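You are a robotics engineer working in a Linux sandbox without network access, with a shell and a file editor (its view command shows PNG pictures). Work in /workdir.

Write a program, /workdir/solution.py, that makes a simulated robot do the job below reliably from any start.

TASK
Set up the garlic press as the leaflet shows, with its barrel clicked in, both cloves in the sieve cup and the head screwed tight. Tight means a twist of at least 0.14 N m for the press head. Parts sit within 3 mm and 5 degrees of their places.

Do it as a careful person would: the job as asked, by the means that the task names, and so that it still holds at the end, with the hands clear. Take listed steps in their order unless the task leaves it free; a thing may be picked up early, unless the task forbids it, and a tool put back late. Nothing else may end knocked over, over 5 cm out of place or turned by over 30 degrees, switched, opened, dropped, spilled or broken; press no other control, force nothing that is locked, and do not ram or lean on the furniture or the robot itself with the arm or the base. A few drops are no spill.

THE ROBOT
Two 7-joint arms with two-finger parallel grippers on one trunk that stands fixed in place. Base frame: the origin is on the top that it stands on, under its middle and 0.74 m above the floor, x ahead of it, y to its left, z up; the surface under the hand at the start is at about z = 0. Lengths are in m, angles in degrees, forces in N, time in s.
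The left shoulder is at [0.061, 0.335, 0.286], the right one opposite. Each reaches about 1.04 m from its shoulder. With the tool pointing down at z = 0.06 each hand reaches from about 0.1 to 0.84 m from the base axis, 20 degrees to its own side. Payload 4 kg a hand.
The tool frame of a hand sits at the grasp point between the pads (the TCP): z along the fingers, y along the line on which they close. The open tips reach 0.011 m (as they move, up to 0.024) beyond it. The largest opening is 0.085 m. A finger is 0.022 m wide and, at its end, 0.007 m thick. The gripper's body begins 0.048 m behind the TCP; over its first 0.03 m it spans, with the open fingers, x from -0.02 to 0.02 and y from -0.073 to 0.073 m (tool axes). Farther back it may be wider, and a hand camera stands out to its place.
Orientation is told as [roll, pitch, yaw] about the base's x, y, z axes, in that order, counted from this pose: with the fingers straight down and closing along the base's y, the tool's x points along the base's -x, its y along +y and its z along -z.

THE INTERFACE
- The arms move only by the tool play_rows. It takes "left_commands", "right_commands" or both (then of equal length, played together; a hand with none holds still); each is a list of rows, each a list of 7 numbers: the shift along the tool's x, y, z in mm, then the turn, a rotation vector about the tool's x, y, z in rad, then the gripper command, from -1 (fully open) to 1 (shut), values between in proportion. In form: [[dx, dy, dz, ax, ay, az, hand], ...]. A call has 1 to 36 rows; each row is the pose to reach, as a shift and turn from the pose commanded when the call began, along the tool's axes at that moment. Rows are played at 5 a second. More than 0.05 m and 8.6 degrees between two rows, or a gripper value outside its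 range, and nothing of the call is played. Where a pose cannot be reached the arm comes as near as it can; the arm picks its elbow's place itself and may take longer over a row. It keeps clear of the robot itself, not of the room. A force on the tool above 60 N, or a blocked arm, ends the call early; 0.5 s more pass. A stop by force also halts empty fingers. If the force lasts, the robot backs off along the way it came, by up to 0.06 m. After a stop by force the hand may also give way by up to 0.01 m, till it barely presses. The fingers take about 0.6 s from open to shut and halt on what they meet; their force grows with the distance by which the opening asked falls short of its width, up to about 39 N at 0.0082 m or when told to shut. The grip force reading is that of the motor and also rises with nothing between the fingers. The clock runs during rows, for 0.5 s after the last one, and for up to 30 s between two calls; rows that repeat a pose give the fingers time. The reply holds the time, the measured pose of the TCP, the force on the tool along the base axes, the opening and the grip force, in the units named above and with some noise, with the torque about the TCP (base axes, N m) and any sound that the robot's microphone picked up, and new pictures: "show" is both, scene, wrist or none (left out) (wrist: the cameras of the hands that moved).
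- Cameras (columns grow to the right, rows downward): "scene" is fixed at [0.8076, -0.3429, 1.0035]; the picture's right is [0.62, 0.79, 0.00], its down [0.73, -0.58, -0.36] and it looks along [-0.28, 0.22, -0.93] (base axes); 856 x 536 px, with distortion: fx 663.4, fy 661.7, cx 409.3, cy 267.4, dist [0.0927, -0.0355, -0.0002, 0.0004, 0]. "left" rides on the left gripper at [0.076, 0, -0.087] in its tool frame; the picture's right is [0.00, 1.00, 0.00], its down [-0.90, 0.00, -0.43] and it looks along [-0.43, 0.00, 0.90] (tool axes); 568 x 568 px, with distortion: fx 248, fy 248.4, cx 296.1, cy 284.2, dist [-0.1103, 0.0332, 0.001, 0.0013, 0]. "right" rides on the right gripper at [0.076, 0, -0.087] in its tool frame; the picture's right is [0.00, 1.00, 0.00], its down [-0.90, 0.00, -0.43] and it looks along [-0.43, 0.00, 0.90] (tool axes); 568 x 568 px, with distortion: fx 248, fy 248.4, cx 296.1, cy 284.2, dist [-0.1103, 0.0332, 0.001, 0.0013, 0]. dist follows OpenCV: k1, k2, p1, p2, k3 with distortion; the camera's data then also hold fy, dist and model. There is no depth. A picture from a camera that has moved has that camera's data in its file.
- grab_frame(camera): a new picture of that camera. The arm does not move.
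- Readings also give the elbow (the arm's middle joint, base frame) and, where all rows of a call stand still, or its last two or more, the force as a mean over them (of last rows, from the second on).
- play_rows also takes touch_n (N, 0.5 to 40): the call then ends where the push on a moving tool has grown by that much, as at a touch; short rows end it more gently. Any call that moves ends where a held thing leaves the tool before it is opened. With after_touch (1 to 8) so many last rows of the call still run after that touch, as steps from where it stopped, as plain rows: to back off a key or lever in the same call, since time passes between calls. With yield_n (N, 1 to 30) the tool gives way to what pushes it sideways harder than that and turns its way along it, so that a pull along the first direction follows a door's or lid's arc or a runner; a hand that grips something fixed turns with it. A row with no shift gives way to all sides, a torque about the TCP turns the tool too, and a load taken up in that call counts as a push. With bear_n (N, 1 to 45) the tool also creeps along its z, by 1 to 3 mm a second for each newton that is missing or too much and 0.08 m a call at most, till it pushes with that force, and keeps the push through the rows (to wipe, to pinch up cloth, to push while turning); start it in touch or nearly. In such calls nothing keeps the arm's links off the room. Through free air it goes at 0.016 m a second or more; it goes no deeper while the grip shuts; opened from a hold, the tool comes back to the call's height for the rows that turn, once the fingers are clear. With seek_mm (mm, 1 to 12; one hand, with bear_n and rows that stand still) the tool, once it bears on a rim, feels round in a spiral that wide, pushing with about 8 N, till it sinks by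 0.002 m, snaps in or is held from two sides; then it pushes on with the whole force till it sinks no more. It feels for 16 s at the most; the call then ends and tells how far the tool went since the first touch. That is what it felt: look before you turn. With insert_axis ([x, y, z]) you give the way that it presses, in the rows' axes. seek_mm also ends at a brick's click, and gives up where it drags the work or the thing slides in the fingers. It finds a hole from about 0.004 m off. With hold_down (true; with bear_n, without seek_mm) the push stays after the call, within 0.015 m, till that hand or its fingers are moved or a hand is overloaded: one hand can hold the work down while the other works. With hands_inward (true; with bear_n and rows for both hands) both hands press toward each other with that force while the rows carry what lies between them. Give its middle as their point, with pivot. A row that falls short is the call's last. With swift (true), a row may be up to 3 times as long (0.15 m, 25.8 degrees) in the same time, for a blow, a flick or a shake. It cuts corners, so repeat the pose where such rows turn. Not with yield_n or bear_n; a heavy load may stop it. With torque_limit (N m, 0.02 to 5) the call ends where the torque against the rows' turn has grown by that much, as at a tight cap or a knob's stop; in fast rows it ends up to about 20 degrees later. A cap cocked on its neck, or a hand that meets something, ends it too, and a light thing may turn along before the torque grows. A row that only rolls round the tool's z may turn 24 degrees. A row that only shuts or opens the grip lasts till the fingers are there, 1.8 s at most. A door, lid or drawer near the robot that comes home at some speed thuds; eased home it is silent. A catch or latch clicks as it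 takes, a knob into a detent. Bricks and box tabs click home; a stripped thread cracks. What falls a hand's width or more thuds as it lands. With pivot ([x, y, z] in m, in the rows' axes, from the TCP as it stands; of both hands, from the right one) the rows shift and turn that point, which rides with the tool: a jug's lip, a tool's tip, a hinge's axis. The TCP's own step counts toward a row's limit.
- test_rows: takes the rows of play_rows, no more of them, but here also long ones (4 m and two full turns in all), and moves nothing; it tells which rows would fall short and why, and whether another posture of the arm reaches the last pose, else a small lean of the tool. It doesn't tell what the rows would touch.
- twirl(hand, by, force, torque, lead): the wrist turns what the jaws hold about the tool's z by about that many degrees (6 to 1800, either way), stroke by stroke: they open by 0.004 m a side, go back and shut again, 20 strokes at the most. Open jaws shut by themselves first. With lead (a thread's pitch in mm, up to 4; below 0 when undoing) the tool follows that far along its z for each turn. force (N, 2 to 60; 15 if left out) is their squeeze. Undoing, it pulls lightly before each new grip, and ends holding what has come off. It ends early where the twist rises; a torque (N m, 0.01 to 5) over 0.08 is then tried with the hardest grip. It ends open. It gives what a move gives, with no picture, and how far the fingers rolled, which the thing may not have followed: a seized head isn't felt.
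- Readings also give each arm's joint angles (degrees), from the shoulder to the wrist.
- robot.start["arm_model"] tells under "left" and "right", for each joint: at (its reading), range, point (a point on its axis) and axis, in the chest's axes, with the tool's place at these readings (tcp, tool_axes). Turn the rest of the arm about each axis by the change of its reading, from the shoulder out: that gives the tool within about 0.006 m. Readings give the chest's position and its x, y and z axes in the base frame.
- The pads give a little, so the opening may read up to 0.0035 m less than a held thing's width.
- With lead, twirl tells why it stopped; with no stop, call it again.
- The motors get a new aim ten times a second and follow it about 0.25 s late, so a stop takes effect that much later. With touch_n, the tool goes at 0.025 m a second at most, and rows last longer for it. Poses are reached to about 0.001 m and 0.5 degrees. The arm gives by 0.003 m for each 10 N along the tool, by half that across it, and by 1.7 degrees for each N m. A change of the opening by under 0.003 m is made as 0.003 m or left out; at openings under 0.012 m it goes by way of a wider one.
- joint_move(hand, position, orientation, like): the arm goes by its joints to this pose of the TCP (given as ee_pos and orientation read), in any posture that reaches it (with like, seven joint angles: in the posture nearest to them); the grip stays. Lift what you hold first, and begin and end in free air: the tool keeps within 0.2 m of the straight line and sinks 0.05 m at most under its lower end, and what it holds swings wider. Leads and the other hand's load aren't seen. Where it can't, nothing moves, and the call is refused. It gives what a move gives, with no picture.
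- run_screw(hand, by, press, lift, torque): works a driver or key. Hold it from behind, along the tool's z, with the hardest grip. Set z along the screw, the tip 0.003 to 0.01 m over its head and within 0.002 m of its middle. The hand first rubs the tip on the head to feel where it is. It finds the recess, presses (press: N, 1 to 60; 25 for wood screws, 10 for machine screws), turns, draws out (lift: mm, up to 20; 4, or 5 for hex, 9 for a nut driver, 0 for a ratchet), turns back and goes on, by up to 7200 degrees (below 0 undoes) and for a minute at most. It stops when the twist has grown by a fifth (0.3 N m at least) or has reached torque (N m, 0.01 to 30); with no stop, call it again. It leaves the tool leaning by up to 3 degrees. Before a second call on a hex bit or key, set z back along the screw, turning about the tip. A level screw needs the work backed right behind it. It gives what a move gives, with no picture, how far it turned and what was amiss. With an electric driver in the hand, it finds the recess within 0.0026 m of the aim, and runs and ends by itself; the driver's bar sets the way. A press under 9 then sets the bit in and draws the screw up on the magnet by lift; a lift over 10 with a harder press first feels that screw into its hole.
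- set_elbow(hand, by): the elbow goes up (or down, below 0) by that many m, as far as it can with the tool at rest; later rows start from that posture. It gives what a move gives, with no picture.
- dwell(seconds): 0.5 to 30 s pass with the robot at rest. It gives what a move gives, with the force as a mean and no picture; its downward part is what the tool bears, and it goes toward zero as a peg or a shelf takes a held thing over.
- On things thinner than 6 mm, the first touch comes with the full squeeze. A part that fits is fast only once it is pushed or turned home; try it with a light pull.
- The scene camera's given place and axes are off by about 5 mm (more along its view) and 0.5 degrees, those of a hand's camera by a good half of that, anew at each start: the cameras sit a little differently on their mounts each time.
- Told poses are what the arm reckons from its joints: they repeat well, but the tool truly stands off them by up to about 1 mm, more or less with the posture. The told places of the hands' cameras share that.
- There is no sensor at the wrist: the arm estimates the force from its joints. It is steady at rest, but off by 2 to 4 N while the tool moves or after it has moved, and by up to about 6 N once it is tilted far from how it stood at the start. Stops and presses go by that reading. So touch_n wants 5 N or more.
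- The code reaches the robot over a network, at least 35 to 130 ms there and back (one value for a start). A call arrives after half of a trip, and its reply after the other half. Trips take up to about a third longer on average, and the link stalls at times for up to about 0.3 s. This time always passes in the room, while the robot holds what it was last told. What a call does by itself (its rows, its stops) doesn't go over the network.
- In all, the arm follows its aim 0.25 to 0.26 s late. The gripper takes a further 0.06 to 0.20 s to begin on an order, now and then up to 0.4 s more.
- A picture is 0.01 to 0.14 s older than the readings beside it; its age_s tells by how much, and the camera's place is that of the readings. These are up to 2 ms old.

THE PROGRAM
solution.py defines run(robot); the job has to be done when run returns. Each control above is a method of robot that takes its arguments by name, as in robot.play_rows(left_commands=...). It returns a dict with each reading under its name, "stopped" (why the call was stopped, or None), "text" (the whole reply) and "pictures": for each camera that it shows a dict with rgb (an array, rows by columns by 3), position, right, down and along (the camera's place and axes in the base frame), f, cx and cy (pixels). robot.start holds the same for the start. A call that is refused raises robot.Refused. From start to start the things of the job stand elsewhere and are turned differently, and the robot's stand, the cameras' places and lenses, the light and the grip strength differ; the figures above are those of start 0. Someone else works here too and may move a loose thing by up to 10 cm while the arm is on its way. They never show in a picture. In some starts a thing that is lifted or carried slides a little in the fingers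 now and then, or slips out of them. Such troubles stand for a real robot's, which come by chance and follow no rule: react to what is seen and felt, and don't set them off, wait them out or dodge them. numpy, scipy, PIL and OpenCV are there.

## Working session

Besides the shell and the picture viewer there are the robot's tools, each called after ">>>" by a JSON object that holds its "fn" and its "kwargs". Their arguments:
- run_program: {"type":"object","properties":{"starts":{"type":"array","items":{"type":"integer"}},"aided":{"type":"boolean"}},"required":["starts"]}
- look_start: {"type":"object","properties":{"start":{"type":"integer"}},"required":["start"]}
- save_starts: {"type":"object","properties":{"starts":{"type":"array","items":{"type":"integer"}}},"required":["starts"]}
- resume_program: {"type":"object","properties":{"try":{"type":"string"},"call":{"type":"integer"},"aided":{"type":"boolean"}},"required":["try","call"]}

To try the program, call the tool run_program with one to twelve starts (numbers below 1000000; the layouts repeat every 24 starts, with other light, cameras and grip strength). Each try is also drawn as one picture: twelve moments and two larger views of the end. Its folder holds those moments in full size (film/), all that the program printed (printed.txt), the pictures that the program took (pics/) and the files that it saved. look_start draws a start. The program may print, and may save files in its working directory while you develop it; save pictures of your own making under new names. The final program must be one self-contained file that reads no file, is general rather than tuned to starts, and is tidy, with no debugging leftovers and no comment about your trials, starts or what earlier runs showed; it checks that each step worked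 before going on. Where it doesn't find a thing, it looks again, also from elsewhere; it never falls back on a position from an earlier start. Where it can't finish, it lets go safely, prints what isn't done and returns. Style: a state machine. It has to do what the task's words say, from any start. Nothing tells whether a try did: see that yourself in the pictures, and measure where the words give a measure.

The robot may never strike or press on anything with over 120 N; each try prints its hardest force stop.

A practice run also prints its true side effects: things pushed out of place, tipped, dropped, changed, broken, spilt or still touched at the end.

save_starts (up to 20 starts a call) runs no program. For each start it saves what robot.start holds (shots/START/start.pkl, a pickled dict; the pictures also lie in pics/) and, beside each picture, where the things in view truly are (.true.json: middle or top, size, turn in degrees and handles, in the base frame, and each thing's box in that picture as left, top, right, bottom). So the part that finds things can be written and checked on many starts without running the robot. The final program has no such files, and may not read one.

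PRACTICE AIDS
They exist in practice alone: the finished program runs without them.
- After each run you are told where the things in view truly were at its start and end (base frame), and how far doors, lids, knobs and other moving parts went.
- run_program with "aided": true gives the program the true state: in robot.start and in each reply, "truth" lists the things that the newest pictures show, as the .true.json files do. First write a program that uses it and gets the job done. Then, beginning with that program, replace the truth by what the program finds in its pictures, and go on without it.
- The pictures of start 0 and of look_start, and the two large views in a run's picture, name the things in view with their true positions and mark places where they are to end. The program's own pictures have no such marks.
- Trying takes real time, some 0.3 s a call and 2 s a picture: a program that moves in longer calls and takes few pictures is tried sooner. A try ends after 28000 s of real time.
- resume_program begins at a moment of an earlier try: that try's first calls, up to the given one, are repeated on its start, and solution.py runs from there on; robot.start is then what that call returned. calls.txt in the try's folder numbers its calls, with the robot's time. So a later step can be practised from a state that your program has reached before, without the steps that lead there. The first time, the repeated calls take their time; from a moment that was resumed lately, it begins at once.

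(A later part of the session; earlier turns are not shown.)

```bash
cd /workdir && wc -l src/*.py && cat src/a_geometry.py src/b_things.py
```

```text
  272 src/a_geometry.py
   71 src/b_things.py
  198 src/c_arm.py
  274 src/d_room.py
  291 src/e_vision.py
  133 src/f_eyes.py
  237 src/g_plans.py
  439 src/h_job.py
 1915 total
import math
from collections import Counter, namedtuple
from enum import Enum
from functools import lru_cache
from itertools import islice

import cv2
import numpy as np
from scipy.sparse.csgraph import dijkstra
from scipy.spatial.transform import Rotation

# ----------------------------------------------------------------------------
# Poses (4 x 4 matrices, metres) and solids
# ----------------------------------------------------------------------------

UP = np.array([0.0, 0.0, 1.0])
TOOL_DOWN = np.diag([-1.0, 1.0, -1.0, 1.0])


def unit(v):
    v = np.asarray(v, float)
    return v / np.maximum(np.linalg.norm(v, axis=-1, keepdims=True), 1e-12)


def wrap(degrees, period=360.0):
    return (degrees + period / 2) % period - period / 2


def pose(R=None, t=(0.0, 0.0, 0.0)):
    T = np.eye(4)
    if R is not None:
        T[:3, :3] = R
    T[:3, 3] = t
    return T


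def shift(x=0.0, y=0.0, z=0.0):
    return pose(t=(x, y, z))


def raised(T, height):
    return shift(z=height) @ T


def backed(T, distance):
    """A tool pose drawn back along its own fingers."""
    return T @ shift(z=-distance)


def turn(axis, degrees):
    """Pose(s) turned about axis 0, 1 or 2."""
    a = np.radians(np.asarray(degrees, float))
    T = np.tile(np.eye(4), a.shape + (1, 1))
    i, j = (axis + 1) % 3, (axis + 2) % 3
    T[..., i, i] = T[..., j, j] = np.cos(a)
    T[..., j, i] = np.sin(a)
    T[..., i, j] = -np.sin(a)
    return T


def twist(six):
    """Pose from a shift and a rotation vector."""
    return pose(Rotation.from_rotvec(six[3:]).as_matrix(), six[:3])


def untwist(T):
    return np.r_[T[:3, 3], Rotation.from_matrix(T[:3, :3]).as_rotvec()]


def inv(T):
    return np.linalg.inv(T)


def apply(T, points):
    """Points (n, 3) under one pose or under each of a stack of poses."""
    return points @ np.swapaxes(T[..., :3, :3], -1, -2) + T[..., None, :3, 3]


def gap(A, B):
    """Distance (m) and angle (degrees) between two poses."""
    six = untwist(inv(A) @ B)
    return np.linalg.norm(six[:3]), math.degrees(np.linalg.norm(six[3:]))


def between(A, B, count):
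    """`count` poses on the straight way from A to B, ending with B."""
    six = untwist(inv(A) @ B)
    return np.array([A @ twist(six * (i + 1) / count) for i in range(count)])


def heading(v):
    return math.degrees(math.atan2(v[1], v[0]))


def lean(T):
    """Angle (degrees) between the z of a pose, or of each of a stack, and the vertical."""
    return np.degrees(np.arccos(np.clip(T[..., 2, 2], -1.0, 1.0)))


def ring(radius, count, start=0.0):
    a = np.radians(start + np.arange(count) * 360.0 / count)
    return radius * np.c_[np.cos(a), np.sin(a)]


class PlaneField:
    """Signed distance to a plane figure, looked up in a raster."""

    def __init__(self, loops):
        corners = np.vstack(loops)
        size = np.ptp(corners, axis=0)
        self.cell = max(0.0002, size.max() / 700)
        self.low = corners.min(0) - 0.03
        self.count = np.ceil((size + 0.06) / self.cell).astype(int)
        inside = np.zeros(self.count[::-1], np.uint8)
        cv2.fillPoly(inside, [np.round((loop - self.low) / self.cell * 16).astype(np.int32)
                              for loop in loops], 1, shift=4)
        self.field = self.cell * (cv2.distanceTransform(1 - inside, cv2.DIST_L2, 0)
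                                  - cv2.distanceTransform(inside, cv2.DIST_L2, 0) + inside)

    def __call__(self, a, b):
        a, b = (a - self.low[0]) / self.cell + 0.5, (b - self.low[1]) / self.cell + 0.5
        i, j = np.clip(a, 0, self.count[0] - 1), np.clip(b, 0, self.count[1] - 1)
        return self.field[j.astype(int), i.astype(int)] + self.cell * np.hypot(a - i, b - j)


def along_line(a, b, spacing):
    count = max(1, int(np.linalg.norm(b - a) / spacing))
    return a + np.outer((np.arange(count) + 0.5) / count, b - a), np.tile(unit(b - a), (count, 1))


class Turned:
    """A solid of revolution about z. The profile runs anticlockwise as (r, z) in mm.
    With `creases`, an edge shows also where the faces on both its sides are seen."""

    def __init__(self, profile, at=None, tint=None, shows=True, creases=False):
        self.profile, self.creases = np.array(profile, float) / 1000, creases
        self.at, self.tint, self.shows = np.eye(4) if at is None else at, tint, shows
        self.field = None

    def distance(self, p):
        if self.field is None:
            whole = np.vstack([self.profile, self.profile[::-1] * [-1, 1]])
            self.field = PlaneField([whole if self.profile[0, 0] == 0 else self.profile])
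        return self.field(np.hypot(p[..., 0], p[..., 1]), p[..., 2])

    def corners(self):
        return np.vstack([np.c_[ring(r, 24), np.full(24, z)] for r, z in self.profile])

    def edges(self, eye, spacing):
        """Points and directions of the edges between a face seen from `eye` and a hidden one."""
        lines = []
        steps = np.roll(self.profile, -1, 0) - self.profile
        for (r, z), before, after in zip(self.profile, np.roll(steps, 1, 0), steps):
            if r > 0:
                around = ring(1.0, max(8, int(2 * math.pi * r / spacing)))
                seen = [dz * (around @ eye[:2] - r) > dr * (eye[2] - z) for dr, dz in (before, after)]
                juts = before[0] * after[1] > before[1] * after[0]
                around = around[(seen[0] != seen[1]) & juts | seen[0] & seen[1] & self.creases]
                lines.append((np.insert(r * around, 2, z, 1), np.insert(around[:, ::-1] * [-1, 1], 2, 0, 1)))
        reach, bearing = max(math.hypot(eye[0], eye[1]), 1e-6), math.atan2(eye[1], eye[0])
        for (r0, z0), (r1, z1) in zip(self.profile, self.profile[1:]):
            if z1 - z0 > 0.0005:
                cosine = (r0 + (r1 - r0) * (eye[2] - z0) / (z1 - z0)) / reach
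                for side in (-1, 1) if abs(cosine) < 0.97 else ():
                    a = bearing + side * math.acos(cosine)
                    out = np.array([math.cos(a), math.sin(a), 0.0])
                    lines.append(along_line(r0 * out + z0 * UP, r1 * out + z1 * UP, spacing))
        return lines


class Slab:
    """A plane figure (outline first, then holes; mm) drawn out from z0 to z1."""

    def __init__(self, loops, z0, z1, at=None, tint=None, shows=True):
        self.loops = [np.array(loop, float) / 1000 for loop in loops]
        self.z0, self.z1, self.shows = z0 / 1000, z1 / 1000, shows
        self.at, self.tint = np.eye(4) if at is None else at, tint
        self.field = None

    def distance(self, p):
        if self.field is None:
            self.field = PlaneField(self.loops)
        flat = self.field(p[..., 0], p[..., 1])
        tall = np.maximum(self.z0 - p[..., 2], p[..., 2] - self.z1)
        return np.hypot(np.maximum(flat, 0), np.maximum(tall, 0)) + np.minimum(np.maximum(flat, tall), 0)

    def corners(self):
        return np.vstack([np.insert(self.loops[0], 2, z, 1) for z in (self.z0, self.z1)])

    def edges(self, eye, spacing):
        """Points and directions of the edges between a face seen from `eye` and a hidden one."""
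        lines = []
        for number, loop in enumerate(self.loops):
            step = np.roll(loop, -1, 0) - loop
            outward = np.c_[step[:, 1], -step[:, 0]] * (-1 if number else 1)
            seen = np.sum(outward * (eye[:2] - loop), 1) > 0
            for i, (a, d) in enumerate(zip(loop, step)):
                for z, face_seen in ((self.z0, eye[2] < self.z0), (self.z1, eye[2] > self.z1)):
                    if seen[i] != face_seen:
                        lines.append(along_line(np.r_[a, z], np.r_[a + d, z], spacing))
                if seen[i] != seen[i - 1]:
                    lines.append(along_line(np.r_[a, self.z0], np.r_[a, self.z1], spacing))
        return lines


class Shape:
    """A rigid thing made of solids."""

    def __init__(self, *solids):
        self.solids, self.tint = solids, solids[0].tint
        self.points = np.vstack([apply(s.at, s.corners()) for s in solids])
        self.low, self.high = self.points.min(0), self.points.max(0)
        self.middle = (self.low + self.high) / 2
        self.radius = np.linalg.norm(self.points - self.middle, axis=1).max()
        self.thickness = np.min(self.high - self.low)

    def distance(self, p):
        return np.min([s.distance((p - s.at[:3, 3]) @ s.at[:3, :3]) for s in self.solids], axis=0)

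    def resting(self, R, place, height=0.0):
        """The pose, turned as R, with the middle over a place and the lowest point at a height."""
        T = shift(*place[:2]) @ R @ shift(*-self.middle)
        return raised(T, height - apply(T, self.points)[:, 2].min())

    @lru_cache(None)
    def skin(self, spacing, off=0.0):
        """Points all over the surface, or that far off it."""
        steps = [np.arange(low - 0.7 * spacing, high + spacing, spacing) for low, high in zip(self.low, self.high)]
        grid = np.stack(np.meshgrid(*steps), -1).reshape(-1, 3)
        d = self.distance(grid)
        points = grid[(d > 0) & (d <= spacing)]
        for _ in range(2):
            points = points - self.normals(points, 0.001) * (self.distance(points)[:, None] - off)
        return points

    def normals(self, points, step=0.0005):
        return unit(np.stack([self.distance(points + e) - self.distance(points - e) for e in step * np.eye(3)], 1))

    def edges(self, eye, spacing):
        """Points and directions of the edges that can be seen from `eye`."""
        lines = [(apply(s.at, p), d @ s.at[:3, :3].T) for s in self.solids if s.shows
                 for p, d in s.edges((eye - s.at[:3, 3]) @ s.at[:3, :3], spacing)]
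        points, directions = np.vstack([p for p, _ in lines]), np.vstack([d for _, d in lines])
        seen = ~self.hides(points, eye, -0.0002)
        return points[seen], directions[seen]

    def hides(self, points, eye, margin):
        """Which points lie behind this shape, grown by `margin`, as seen from `eye`."""
        way = unit(eye - points)
        nearest = np.sum((self.middle - points) * way, 1)
        miss = np.linalg.norm(points + nearest[:, None] * way - self.middle, axis=1)
        radius = self.radius + margin
        near = np.flatnonzero((miss < radius) & (nearest > -radius))
        run = np.maximum(nearest[near] - radius, 0.0008)
        end = np.minimum(nearest[near] + radius, np.linalg.norm(eye - points[near], axis=1) - 0.02)
        hidden = np.zeros(len(points), bool)
        least = 0.0005
        while len(near):
            d = self.distance(points[near] + run[:, None] * way[near]) - margin
            hidden[near[d < 0]] = True
            run, least = run + np.maximum(d, least), least * 1.03
            going = (d >= 0) & (run < end)
            near, run, end = near[going], run[going], end[going]
        return hidden


def box(x0, x1, y0, y1, z0, z1, **more):
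    return Slab([[(x0, y0), (x1, y0), (x1, y1), (x0, y1)]], z0, z1, **more)


def rod(radius, z0, z1, **more):
    return Turned([(0, z0), (radius, z0), (radius, z1), (0, z1)], **more)


# ----------------------------------------------------------------------------
# The things of the job and the robot's fixed parts (mm)
# ----------------------------------------------------------------------------

def post(x):
    return Turned([(0, 15), (9, 15), (9, 70), (4.9, 70), (4.9, 84), (2.9, 88), (0, 88)], at=shift(x))


def cup(foot, mouth, height, wall):
    return Shape(Turned([(0, 0), (foot, 0), (mouth, height), (mouth - wall, height), (foot - wall + 0.3, wall), (0, wall)],
                        tint="steel", creases=True))


YOKE_SIDE = [(74, 8), (66, 16), (44, 16), (22, 36), (-22, 36), (-44, 16), (-66, 16), (-74, 8)]
YOKE_HOLES = [ring(28.5, 6), ring(5.7, 8) + (60, 0), ring(5.7, 8) - (60, 0)]

SHAPES = {
    "leaflet": Shape(box(-210, 210, 0, 1, 0, 306, at=shift(y=-0.093) @ turn(0, -30)),
                     Slab([[(-90, 0), (96, 0), (62, 260)]], -210, 210, at=turn(1, 90) @ turn(2, 90), shows=False)),
    "stand": Shape(box(-84.7, 84.7, -54.7, 54.7, 4.5, 13.7, tint="green"), post(0.06), post(-0.06),
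                   box(-82, 82, -52, 52, 0, 15, shows=False), Slab([ring(27, 16), ring(24, 16)], 15, 21, shows=False)),
    "saucer": Shape(Turned([(0, 0), (36, 0), (54.5, 10.3), (54, 12.5), (51.5, 15), (49.5, 13.5), (37.5, 4), (0, 4)],
                           tint="pale")),
    "catch cup": cup(22.4, 27.1, 32, 1.5),
    "yoke": Shape(Slab([YOKE_SIDE + [(-x, -y) for x, y in YOKE_SIDE], *YOKE_HOLES], -5, 5, tint="green")),
    "barrel": Shape(Turned([(15.3, 0), (21.7, 0), (21.7, 23.3), (28.5, 23.3), (28.5, 26.2), (23, 26.2), (23, 56.8),
                            (21.2, 58), (21.2, 3), (15.3, 3)], tint="brass", creases=True),
                    Slab([ring(25.5, 12), ring(21.2, 12)], 10, 23, tint="brass", shows=False)),
    "sieve cup": cup(20, 20, 44, 1.2),
    "clove": Shape(Turned([(0, -13.5), (4.6, -12.6), (6.6, -9), (7.2, -4), (6.6, 1), (4.6, 6), (2, 10.5), (0, 13.5)],
                          at=turn(1, 90), tint="garlic")),
    "head": Shape(Turned([(0, 11), (24, 11), (24, 0), (27, 0), (27, 14.5), (12.6, 14.5), (12.6, 32.5), (0, 32.5)], tint="brass"),
                  rod(17.5, 1, 11, shows=False), rod(4.7, 32.5, 60, shows=False),
                  rod(6, -26.3, 26.3, at=shift(z=0.064) @ turn(1, 90))),
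}

# The ways in which a thing can rest on the table, the usual one first, each with the
# turn about the vertical (degrees) after which it looks the same again.
FLAT, OVER = np.eye(4), turn(1, 180)
RESTS = {"stand": [(FLAT, 180)], "saucer": [(FLAT, 0)], "yoke": [(FLAT, 180)],
         "clove": [(FLAT, 360), (turn(1, 30), 360)], "catch cup": [(FLAT, 0), (turn(1, 81.1), 360), (OVER, 0)],
         "sieve cup": [(FLAT, 0), (turn(1, 90), 360), (OVER, 0)],
         "barrel": [(FLAT, 0), (turn(1, 100.2), 360), (turn(1, 73.1), 360), (OVER, 0)],
         "head": [(turn(1, 90), 360), (turn(0, 112), 360), (FLAT, 180)]}

MAST = Shape(rod(46, 0, 50), rod(36, 50, 90), box(-90, 75, -28, 28, 80, 115),
             box(-22, 16, -18, 18, 0, 900, at=shift(z=0.1) @ turn(1, -13)))


def finger_reach(opening):
    """How far (m) the fingertips lie beyond the TCP at an opening."""
    return 0.011 + math.sqrt(0.0572 ** 2 - (opening / 2 - 0.0055) ** 2) - 0.0436


@lru_cache(None)
def hand_shape(millimetres):
    """The gripper with its camera, in the tool frame, at an opening."""
    half, tip = millimetres / 2, 1000 * finger_reach(millimetres / 1000)
    knuckle = 58 + 0.22 * half
    across = turn(1, 90) @ turn(2, 90)
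    solids = [rod(38, -175, -92), box(-20, 20, -43, 43, -95, -65), box(-20, 20, -20, 20, -65, -56),
              box(-55, -30, -17, 17, -116, -78), box(30, 76, -46, 46, -162, -138),
              box(-13, 13, -22, 22, -25, 2, at=shift(0.076, 0, -0.087) @ turn(1, -25.6))]
    for side in (1, -1):
        pad = [(half, tip), (half, tip - 38), (half + 14, tip - 38), (half + 13, tip - 18), (half + 7, tip)]
        link = [(half - 1, tip - 38), (8, -80), (knuckle, -85), (knuckle + 3, -72), (half + 21, tip - 40)]
        for figure, width in ((pad, 11), (link, 19)):
            solids.append(Slab([[(side * y, z) for y, z in figure[::side]]], -width, width, at=across))
    return Shape(*solids)
```

```bash
cd /workdir && cat src/h_job.py
```

```text
# ----------------------------------------------------------------------------
# The job
# ----------------------------------------------------------------------------

State = Enum("State", "SURVEY NEXT SEARCH INSPECT PLAN APPROACH GRASP CARRY SET_DOWN FIT FASTEN RELEASE CHECK RECOVER FINISH DONE")

ORDER = ("catch cup", "yoke", "barrel", "sieve cup", "first clove", "second clove", "head")


class Job:
    """Takes the parts to the stand in the leaflet's order. Each state's method returns the next state."""

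    PATIENCE = 14       # troubles and changes of grip with one part before it is given up
    THREAD = 720        # degrees from where the head's thread takes to where it is home

    def __init__(self, robot):
        self.robot = robot
        self.arms = [Arm(robot, side, self.listen) for side in ("left", "right")]
        self.room = Room(self.arms)
        self.eyes, self.planner = Eyes(robot, self.room), Planner(self.room)
        self.things, self.stand = self.room.things, self.room.things["stand"]
        self.arm = None         # the arm that is out; the other is parked
        self.part = self.pick = self.place = None
        self.clicked = self.tight = False
        self.turned = 0.0       # how far the head has been screwed on
        self.garlic = 0.0       # how much of it was last seen in the sieve cup
        self.troubles, self.last_trouble = Counter(), None

    def run(self, state=State.SURVEY):
        while state is not State.DONE:
            try:
                state = getattr(self, state.name.lower())()
            except Trouble as trouble:
                state = self.after_trouble(state, trouble)
        self.report()

    def after_trouble(self, state, trouble):
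        part, self.last_trouble = self.part, trouble
        self.troubles[part] += trouble.weight
        if isinstance(trouble, Dropped):
            self.arm.load, part.upset = None, True
            part.seated = state in (State.FIT, State.FASTEN)
            if not part.seated:
                self.room.put(part, part.shape.resting(pose(part.T[:3, :3]), part.middle()), 0.01)
                part.lost = True
        if state is State.FINISH:
            return State.DONE
        return State.RECOVER if self.troubles[part] <= self.PATIENCE else State.FINISH

    def is_done(self, part):
        """Whether a part needs no more handling. Once the head is on, the barrel is pressed through it."""
        if part.kind == "barrel":
            return part.seated and (self.clicked or self.things["head"].seated)
        return part.seated and (part.kind != "head" or self.clicked and self.tight)

    def listen(self, text):
        for line in text.splitlines():
            if "heard" in line and ("snap" in line or "pop" in line):
                self.clicked = line.rfind("snap") > line.rfind("pop")

    def report(self):
        left = [f"the {name} is not in place" for name in ORDER if not self.things[name].seated]
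        left += ["the barrel is not clicked in"] * (not self.clicked) + ["the head is not tight"] * (not self.tight)
        print(f"Not done: {'; '.join(left)}. Last trouble: {self.last_trouble}" if left else "The garlic press is set up.")

    # -- getting about and looking ---------------------------------------------

    def use(self, arm):
        """Bring an arm out (None: neither), with the other one parked."""
        if self.arm and self.arm is not arm:
            self.room.park(self.arm)
        self.arm = arm

    def switching(self):
        """What it costs to go on with each arm."""
        return {arm: 1.0 * (arm is not self.arm) + 1.5 * (not arm.calibrated) for arm in self.arms}

    def look_at(self, point, distance, arms=None, **how):
        """Bring a hand's camera over a point and take a view."""
        choices = [(*self.planner.outlook(arm, point, distance, **how), arm) for arm in arms or self.arms]
        _, q, arm = min(choices, key=lambda choice: choice[0] + self.switching()[choice[2]])
        if q is None:
            raise Trouble("no camera can be brought there")
        self.use(arm)
        self.room.travel(arm, q)
        return self.eyes.look(arm)

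    def calibrate(self, arm):
        """Look at the stand from four sides, to learn how the arm's camera sits."""
        views, poses = [], []
        for distance in (0.3, 0.2, 0.26, 0.2):
            views.append(self.look_at(self.stand.T[:3, 3], distance, [arm], unlike=poses))
            poses.append(arm.T)
            if len(views) == 1 and self.stand not in self.eyes.update(views[0]):
                self.refute(self.stand)
        self.eyes.calibrate(arm, views)

    def refute(self, thing):
        thing.lost = True
        thing.ghosts.append(thing.T[:3, 3])
        raise Trouble(f"the {thing.name} isn't where it was seen")

    def outlooks(self, thing):
        """Views in which to look for a thing: of where it last was, of the whole scene, then of each part of the table."""
        last = next((t.middle() for t in (thing, self.stand) if t.T is not None), np.array([0.3, 0, 0]))
        places = [np.array([x, y, 0]) for x in (0.1, 0.35, 0.6, 0.85) for y in (-0.35, -0.1, 0.15, 0.35)]
        places.sort(key=lambda place: np.linalg.norm(place - last))
        for place in [last] * (thing.T is not None) + [None] + places:
            if place is None:
                self.use(None)
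                yield self.eyes.look()
            elif any(self.planner.outlook(arm, place, 0.33)[1] is not None for arm in self.arms):
                yield self.look_at(place, 0.33)

    # -- states ----------------------------------------------------------------

    def survey(self):
        """Raise and park both arms, and see where things are."""
        for arm in self.arms:
            arm.move(raised(arm.T, max(0.0, 0.36 - arm.T[2, 3])), pace=0.03)
        self.eyes.search(self.eyes.look(), [self.things["leaflet"]])
        for arm in self.arms:
            self.room.park(arm)
        self.eyes.search(self.eyes.look(), [thing for thing in self.things.values() if thing.lost])
        return State.NEXT

    def next(self):
        left = [self.things[name] for name in ORDER if not self.is_done(self.things[name])]
        if not left:
            return State.FINISH
        self.part = min((part for part in left if part.kind == left[0].kind), key=lambda part: (part.lost, self.troubles[part]))
        if any(thing.lost for thing in (self.things["leaflet"], self.stand, self.part)):
            return State.SEARCH
        return State.PLAN if self.part.seated else State.INSPECT

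    def search(self):
        thing = next(thing for thing in (self.things["leaflet"], self.stand, self.part) if thing.lost)
        for view in self.outlooks(thing):
            self.eyes.update(view, thing)
            if not thing.lost:
                self.eyes.search(view, [t for t in self.room.loose() if t.lost])
                return State.NEXT
        thing.upset, thing.ghosts = thing is self.part, []
        raise Trouble(f"the {thing.name} wasn't found", 5)

    def inspect(self):
        """Have a closer look at how the part rests, and at what stands round it."""
        part, point = self.part, self.part.middle()
        costs = {arm: self.planner.outlook(arm, point, 0.22, 15)[0] + extra for arm, extra in self.switching().items()}
        arm = min(costs, key=costs.get)
        if not arm.calibrated:
            self.calibrate(arm)
        if part not in self.eyes.update(self.look_at(point, 0.22, [arm], slant=15), part):
            self.refute(part)
        part.rest = lean(part.T)
        if part.upset and gap(part.T, self.seat(self.home()))[0] < 0.004 and part.kind != "head":
            part.seated = True
            return State.CHECK
        return State.NEXT if np.linalg.norm(part.middle() - point) > 0.04 else State.PLAN

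    def plan(self):
        self.pick, self.place = self.planner.plan(self.part, self.switching())
        if self.pick is None:
            raise Trouble(f"there is no way to take the {self.part.name}", 2)
        if not self.pick.arm.calibrated:
            self.calibrate(self.pick.arm)
            return State.NEXT
        self.use(self.pick.arm)
        return State.APPROACH

    def approach(self):
        """Close in on the part, looking again till it is seen to stay where it is."""
        arm, part, pick = self.arm, self.part, self.pick
        planned = part.T
        self.planner.failed.append(planned @ inv(pick.hold))
        self.room.travel(arm, pick.hover)
        arm.jaws(pick.grip.opening)
        for back in (Planner.APPROACH, 0.04, 0.04, 0.04):
            before = part.T
            arm.move(backed(part.T @ inv(pick.hold), back))
            if (self.stand if part.seated else part) not in self.eyes.update(self.eyes.look(arm)):
                raise Trouble(f"the {part.name} isn't seen before the hand")
            distance, angle = gap(planned, part.T)
            way = between(arm.T, part.T @ inv(pick.hold), 5)
            if distance > 0.012 or angle > 12 or self.room.tool_gaps(way, tool_points(pick.grip.opening), (part,)).min() < -0.001:
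                raise Trouble(f"the {part.name} or a neighbour has moved")
            if back < Planner.APPROACH and gap(before, part.T)[0] < 0.0015:
                return State.GRASP
        raise Trouble(f"the {part.name} doesn't stay put")

    def grasp(self):
        arm, part, grip = self.arm, self.part, self.pick.grip
        target = part.T @ inv(self.pick.hold)
        arm.move(backed(target, 0.028))
        if arm.move(target, touch_n=9) and gap(arm.T, target)[0] > 0.002:
            raise Trouble(f"the fingers met something before they reached the {part.name}")
        if part.kind == "clove":
            self.pinch()
        else:
            arm.jaws(0.0)
            if abs(arm.opening - grip.width + 0.0005) > 0.003:
                raise Trouble(f"the fingers didn't close on the {part.name} as they should")
        self.planner.failed.pop()
        part.upset = False
        off = untwist(inv(arm.T) @ target)
        arm.load, arm.hold = part, twist(off * [1, 0, 1, 0, 1, 0]) @ self.pick.hold
        if part.seated:
            return State.FASTEN
        arm.move(raised(arm.T, Planner.LIFT), pace=0.012)
        return State.CARRY

    def pinch(self):
        """Take a clove with the least squeeze that holds it."""
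        arm = self.arm
        for opening in (0.0138, 0.012, 0.0104):
            arm.jaws(opening)
            if arm.squeeze > 1.2:
                return
            arm.jaws(opening + 0.004)
        raise Trouble("there is no clove between the fingers")

    def carry(self):
        self.room.travel(self.arm, self.place.hover)
        return State.FIT if self.place.seats else State.SET_DOWN

    def set_down(self):
        """Put the part on the table, to take it again with a better grip."""
        arm, part = self.arm, self.part
        view = self.eyes.look(arm)
        part.upset = not self.eyes.in_hand(view, arm)
        self.eyes.update(view)
        target = part.shape.resting(pose(self.place.target[:3, :3]), apply(self.place.target, part.shape.middle[None])[0])
        if not arm.move(raised(target, 0.012) @ inv(arm.hold), touch_n=10):
            arm.move(raised(target, -0.002) @ inv(arm.hold), pace=0.004, touch_n=6)
        return State.RELEASE

    def fit(self):
        {"barrel": self.fit_barrel, "clove": self.line_up}.get(self.part.kind, self.fit_plain)()
        self.part.seated = True
        return State.FASTEN

    def fasten(self):
        if self.part.kind == "head" and not self.tight:
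            self.screw()
        if self.part.kind in ("barrel", "head"):
            self.press_home()
        return State.RELEASE

    def release(self):
        arm, part = self.arm, self.part
        arm.load = None
        arm.jaws(self.pick.grip.opening)
        arm.move(backed(arm.T, 0.06))
        if part.seated:
            return State.CHECK
        self.troubles[part] += 1
        self.room.put(part, settled(part.shape, part.T), 0.008)
        part.rest = lean(part.T)
        return State.NEXT

    def check(self):
        """See that the part sits where it should."""
        part = self.part
        self.room.put(part, self.seat(self.home()), 0.0)
        self.arm.jaws(WIDE)
        view = self.look_at(part.middle(), 0.2, [self.arm], slant=0 if part.kind == "clove" else 22)
        if self.stand not in self.eyes.update(view):
            raise Trouble("the stand isn't seen under the hand")
        if part.kind == "clove":
            before, self.garlic = self.garlic, self.eyes.garlic(view)
            part.seated = self.garlic > before + 0.04
        else:
            off = self.eyes.measure(view, part)
            part.seated = off is not None and np.linalg.norm(off) < 0.003
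        if not part.seated:
            part.lost, part.upset, self.turned, self.tight = True, True, 0.0, False
            raise Trouble(f"the {part.name} doesn't sit where it should")
        return State.NEXT

    def recover(self):
        """After a trouble: put down what is held, or back off with empty fingers."""
        arm = self.arm
        if arm is None:
            return State.NEXT if self.part else State.SURVEY
        if arm.load and self.part.seated:
            return State.RELEASE
        if arm.load:
            arm.move(raised(arm.T, 0.03))
            pick = self.pick._replace(hold=arm.hold, hover=arm.q)
            self.place = self.planner.upright(self.part, pick) or self.planner.lying(self.part, pick)
            if self.place is None:
                raise Trouble(f"there is no room to put the {self.part.name} down")
            return State.CARRY
        if arm.opening > arm.asked + 0.003:
            arm.jaws(arm.opening + 0.012)
        for _ in range(3):
            if self.room.tool_gaps(arm.T[None], tool_points(arm.opening))[0] < 0.04:
                arm.move(backed(arm.T, 0.03))
        arm.jaws(WIDE)
        return State.CHECK if self.part and self.part.seated and not self.stand.lost else State.NEXT

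    def finish(self):
        """Leave the hands empty and clear."""
        arm = self.arm
        if arm and arm.load:
            arm.move(raised(arm.T, -apply(arm.load.T, arm.load.shape.points)[:, 2].min()), touch_n=6)
            arm.load = None
            arm.jaws(self.pick.grip.opening)
            arm.move(backed(arm.T, 0.06))
        self.use(None)
        return State.DONE

    # -- putting the parts in ----------------------------------------------------

    def seat(self, height):
        """The part's pose at a height on the axis of what takes it, turned about as it is now."""
        below = {"barrel": "yoke", "sieve cup": "barrel", "clove": "barrel", "head": "barrel"}.get(self.part.kind, "stand")
        base = self.things[below]
        top = apply(inv(self.stand.T) @ base.T, base.shape.high[None] * UP)[0]
        spin = heading((inv(self.stand.T) @ self.part.T)[:3, 0])
        spin -= wrap(spin, 180) if self.part.kind == "yoke" or self.part.kind == "head" and not self.part.seated else 0
        return self.stand.T @ shift(top[0], top[1], height) @ turn(2, spin)

    def home(self):
        """The height at which the part should sit by now."""
        seat = SEATS[self.part.kind]
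        return seat.home + (self.part.kind == "head") * (seat.release - seat.home) * max(0, 1 - self.turned / self.THREAD)

    def line_up(self):
        """Bring the held part down to just over its seat, going by pictures of both."""
        arm, seat = self.arm, SEATS[self.part.kind]
        for rise in (0.014, 0.004):
            view = self.eyes.look(arm)
            if not self.eyes.in_hand(view, arm):
                raise Trouble(f"the {self.part.name} isn't seen in the fingers")
            if self.stand not in self.eyes.update(view):
                raise Trouble("the stand isn't seen under the hand")
            if np.linalg.norm((self.seat(0) - self.part.T)[:2, 3]) > 0.015:
                raise Trouble("the stand has moved")
            arm.move(self.seat(seat.entry + rise) @ inv(arm.hold), pace=0.01)

    def height(self):
        return (inv(self.stand.T) @ self.part.T)[2, 3]

    def lower(self, height, force):
        """Lower the held part till it is at a height or meets that force. Returns its height."""
        self.arm.move(self.seat(height) @ inv(self.arm.hold), pace=0.004, touch_n=force)
        return self.height()

    def enter(self, aim, enough):
        """Lower the held part into its seat toward a height, till it gets at least as low as `enough`."""
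        arm = self.arm
        for attempt in range(3):
            self.line_up()
            if self.lower(aim, 8) < enough:
                return
            if attempt:
                arm.stay(2, bear_n=10, seek_mm=3, insert_axis=(-arm.T[2, :3]).tolist())
                if self.lower(aim, 8) < enough:
                    return
            arm.move(raised(arm.T, SEATS[self.part.kind].entry + 0.025 - self.height()))
        raise Trouble(f"the {self.part.name} won't go in")

    def fit_plain(self):
        seat = SEATS[self.part.kind]
        self.enter(seat.release - 0.002 * (seat.release - seat.home < 0.005), seat.release + 0.003)

    def spin(self, degrees, pace=8.0, **feel):
        """Turn the hand clockwise about the part's axis. Returns the angle that it went."""
        arm, before = self.arm, self.arm.T
        axis = shift(*self.part.T[:3, 3]) @ turn(2, heading(self.part.T[:3, 0]))
        tool = inv(arm.hold) if arm.load else inv(axis) @ arm.T
        way = axis @ turn(2, -np.linspace(0, degrees, 1 + math.ceil(abs(degrees) / pace))[1:]) @ tool
        arm.play([*way, way[-1]], **feel)
        return degrees / 2 + wrap(heading(before[:3, 0]) - heading(arm.T[:3, 0]) - degrees / 2)

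    def fit_barrel(self):
        """Turn the barrel on the yoke, pressing lightly, till its hexagon drops in."""
        arm, shoulder = self.arm, 0.070
        self.enter(shoulder - 0.007, shoulder + 0.004)
        step = math.copysign(11, -arm.chain.wound(arm.q))
        for aside in [(0, 0), *ring(0.001, 5)]:
            for _ in range(6):
                if self.height() < shoulder - 0.004:
                    self.lower(SEATS["barrel"].home, 15)
                    return
                self.spin(step, pace=1.5, bear_n=7)
            step = -step
            arm.move(shift(*aside, 0.003) @ self.seat(shoulder) @ inv(arm.hold))
        raise Trouble("the barrel's hexagon doesn't drop in")

    def press_home(self):
        """Press down, ever harder, till the barrel is heard to click."""
        arm = self.arm
        for force in (32, 45):
            if not self.clicked:
                arm.stay(6, bear_n=force)
        if not self.clicked:
            arm.move(raised(arm.T, -0.015), pace=0.002, touch_n=40)
        if not self.clicked:
            raise Trouble("the barrel doesn't click in")

    def screw(self):
        """Screw the head down. Toward the thread's end it goes by short strokes, till its
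        handle is seen to stay behind the fingers as they slip round it."""
        arm, stalls = self.arm, 0
        while self.turned < 2 * self.THREAD and stalls < 2:
            stroke = 15 if stalls else max(15, self.THREAD - 45 - self.turned)
            if arm.chain.wound(arm.q) > (55 if stroke > 40 else 115):
                self.regrip()
            handle = heading(arm.hold[:3, 0])
            self.turned += self.spin(min(stroke, 135 - arm.chain.wound(arm.q), 180), bear_n=8, torque_limit=0.6)
            if not self.eyes.in_hand(self.eyes.look(arm), arm, twisted=True):
                raise Trouble("the head isn't seen in the fingers")
            behind = abs(wrap(heading(arm.hold[:3, 0]) - handle, 180))
            self.turned -= behind
            stalls = stalls + 1 if behind > 7 else 0
            if stalls and self.turned > self.THREAD - 90:
                self.tight = True
                return
        raise Trouble("the head jams on its thread" if stalls else "the head's thread doesn't take", 3)

    def regrip(self):
        """Let go of the head, turn the wrist back over its handle by half a turn and take it again."""
        arm, head = self.arm, self.part
        arm.load, head.T = None, self.seat(self.home())
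        arm.jaws(WIDE)
        arm.move(raised(arm.T, 0.018))
        self.spin(-180)
        target = min(head.T @ turn(2, BOTH_WAYS) @ self.pick.grip.at, key=lambda T: gap(arm.T, T)[1])
        arm.move(target, touch_n=9)
        arm.jaws(0.0)
        arm.load, arm.hold = head, inv(arm.T) @ head.T


def run(robot):
    Job(robot).run()
```

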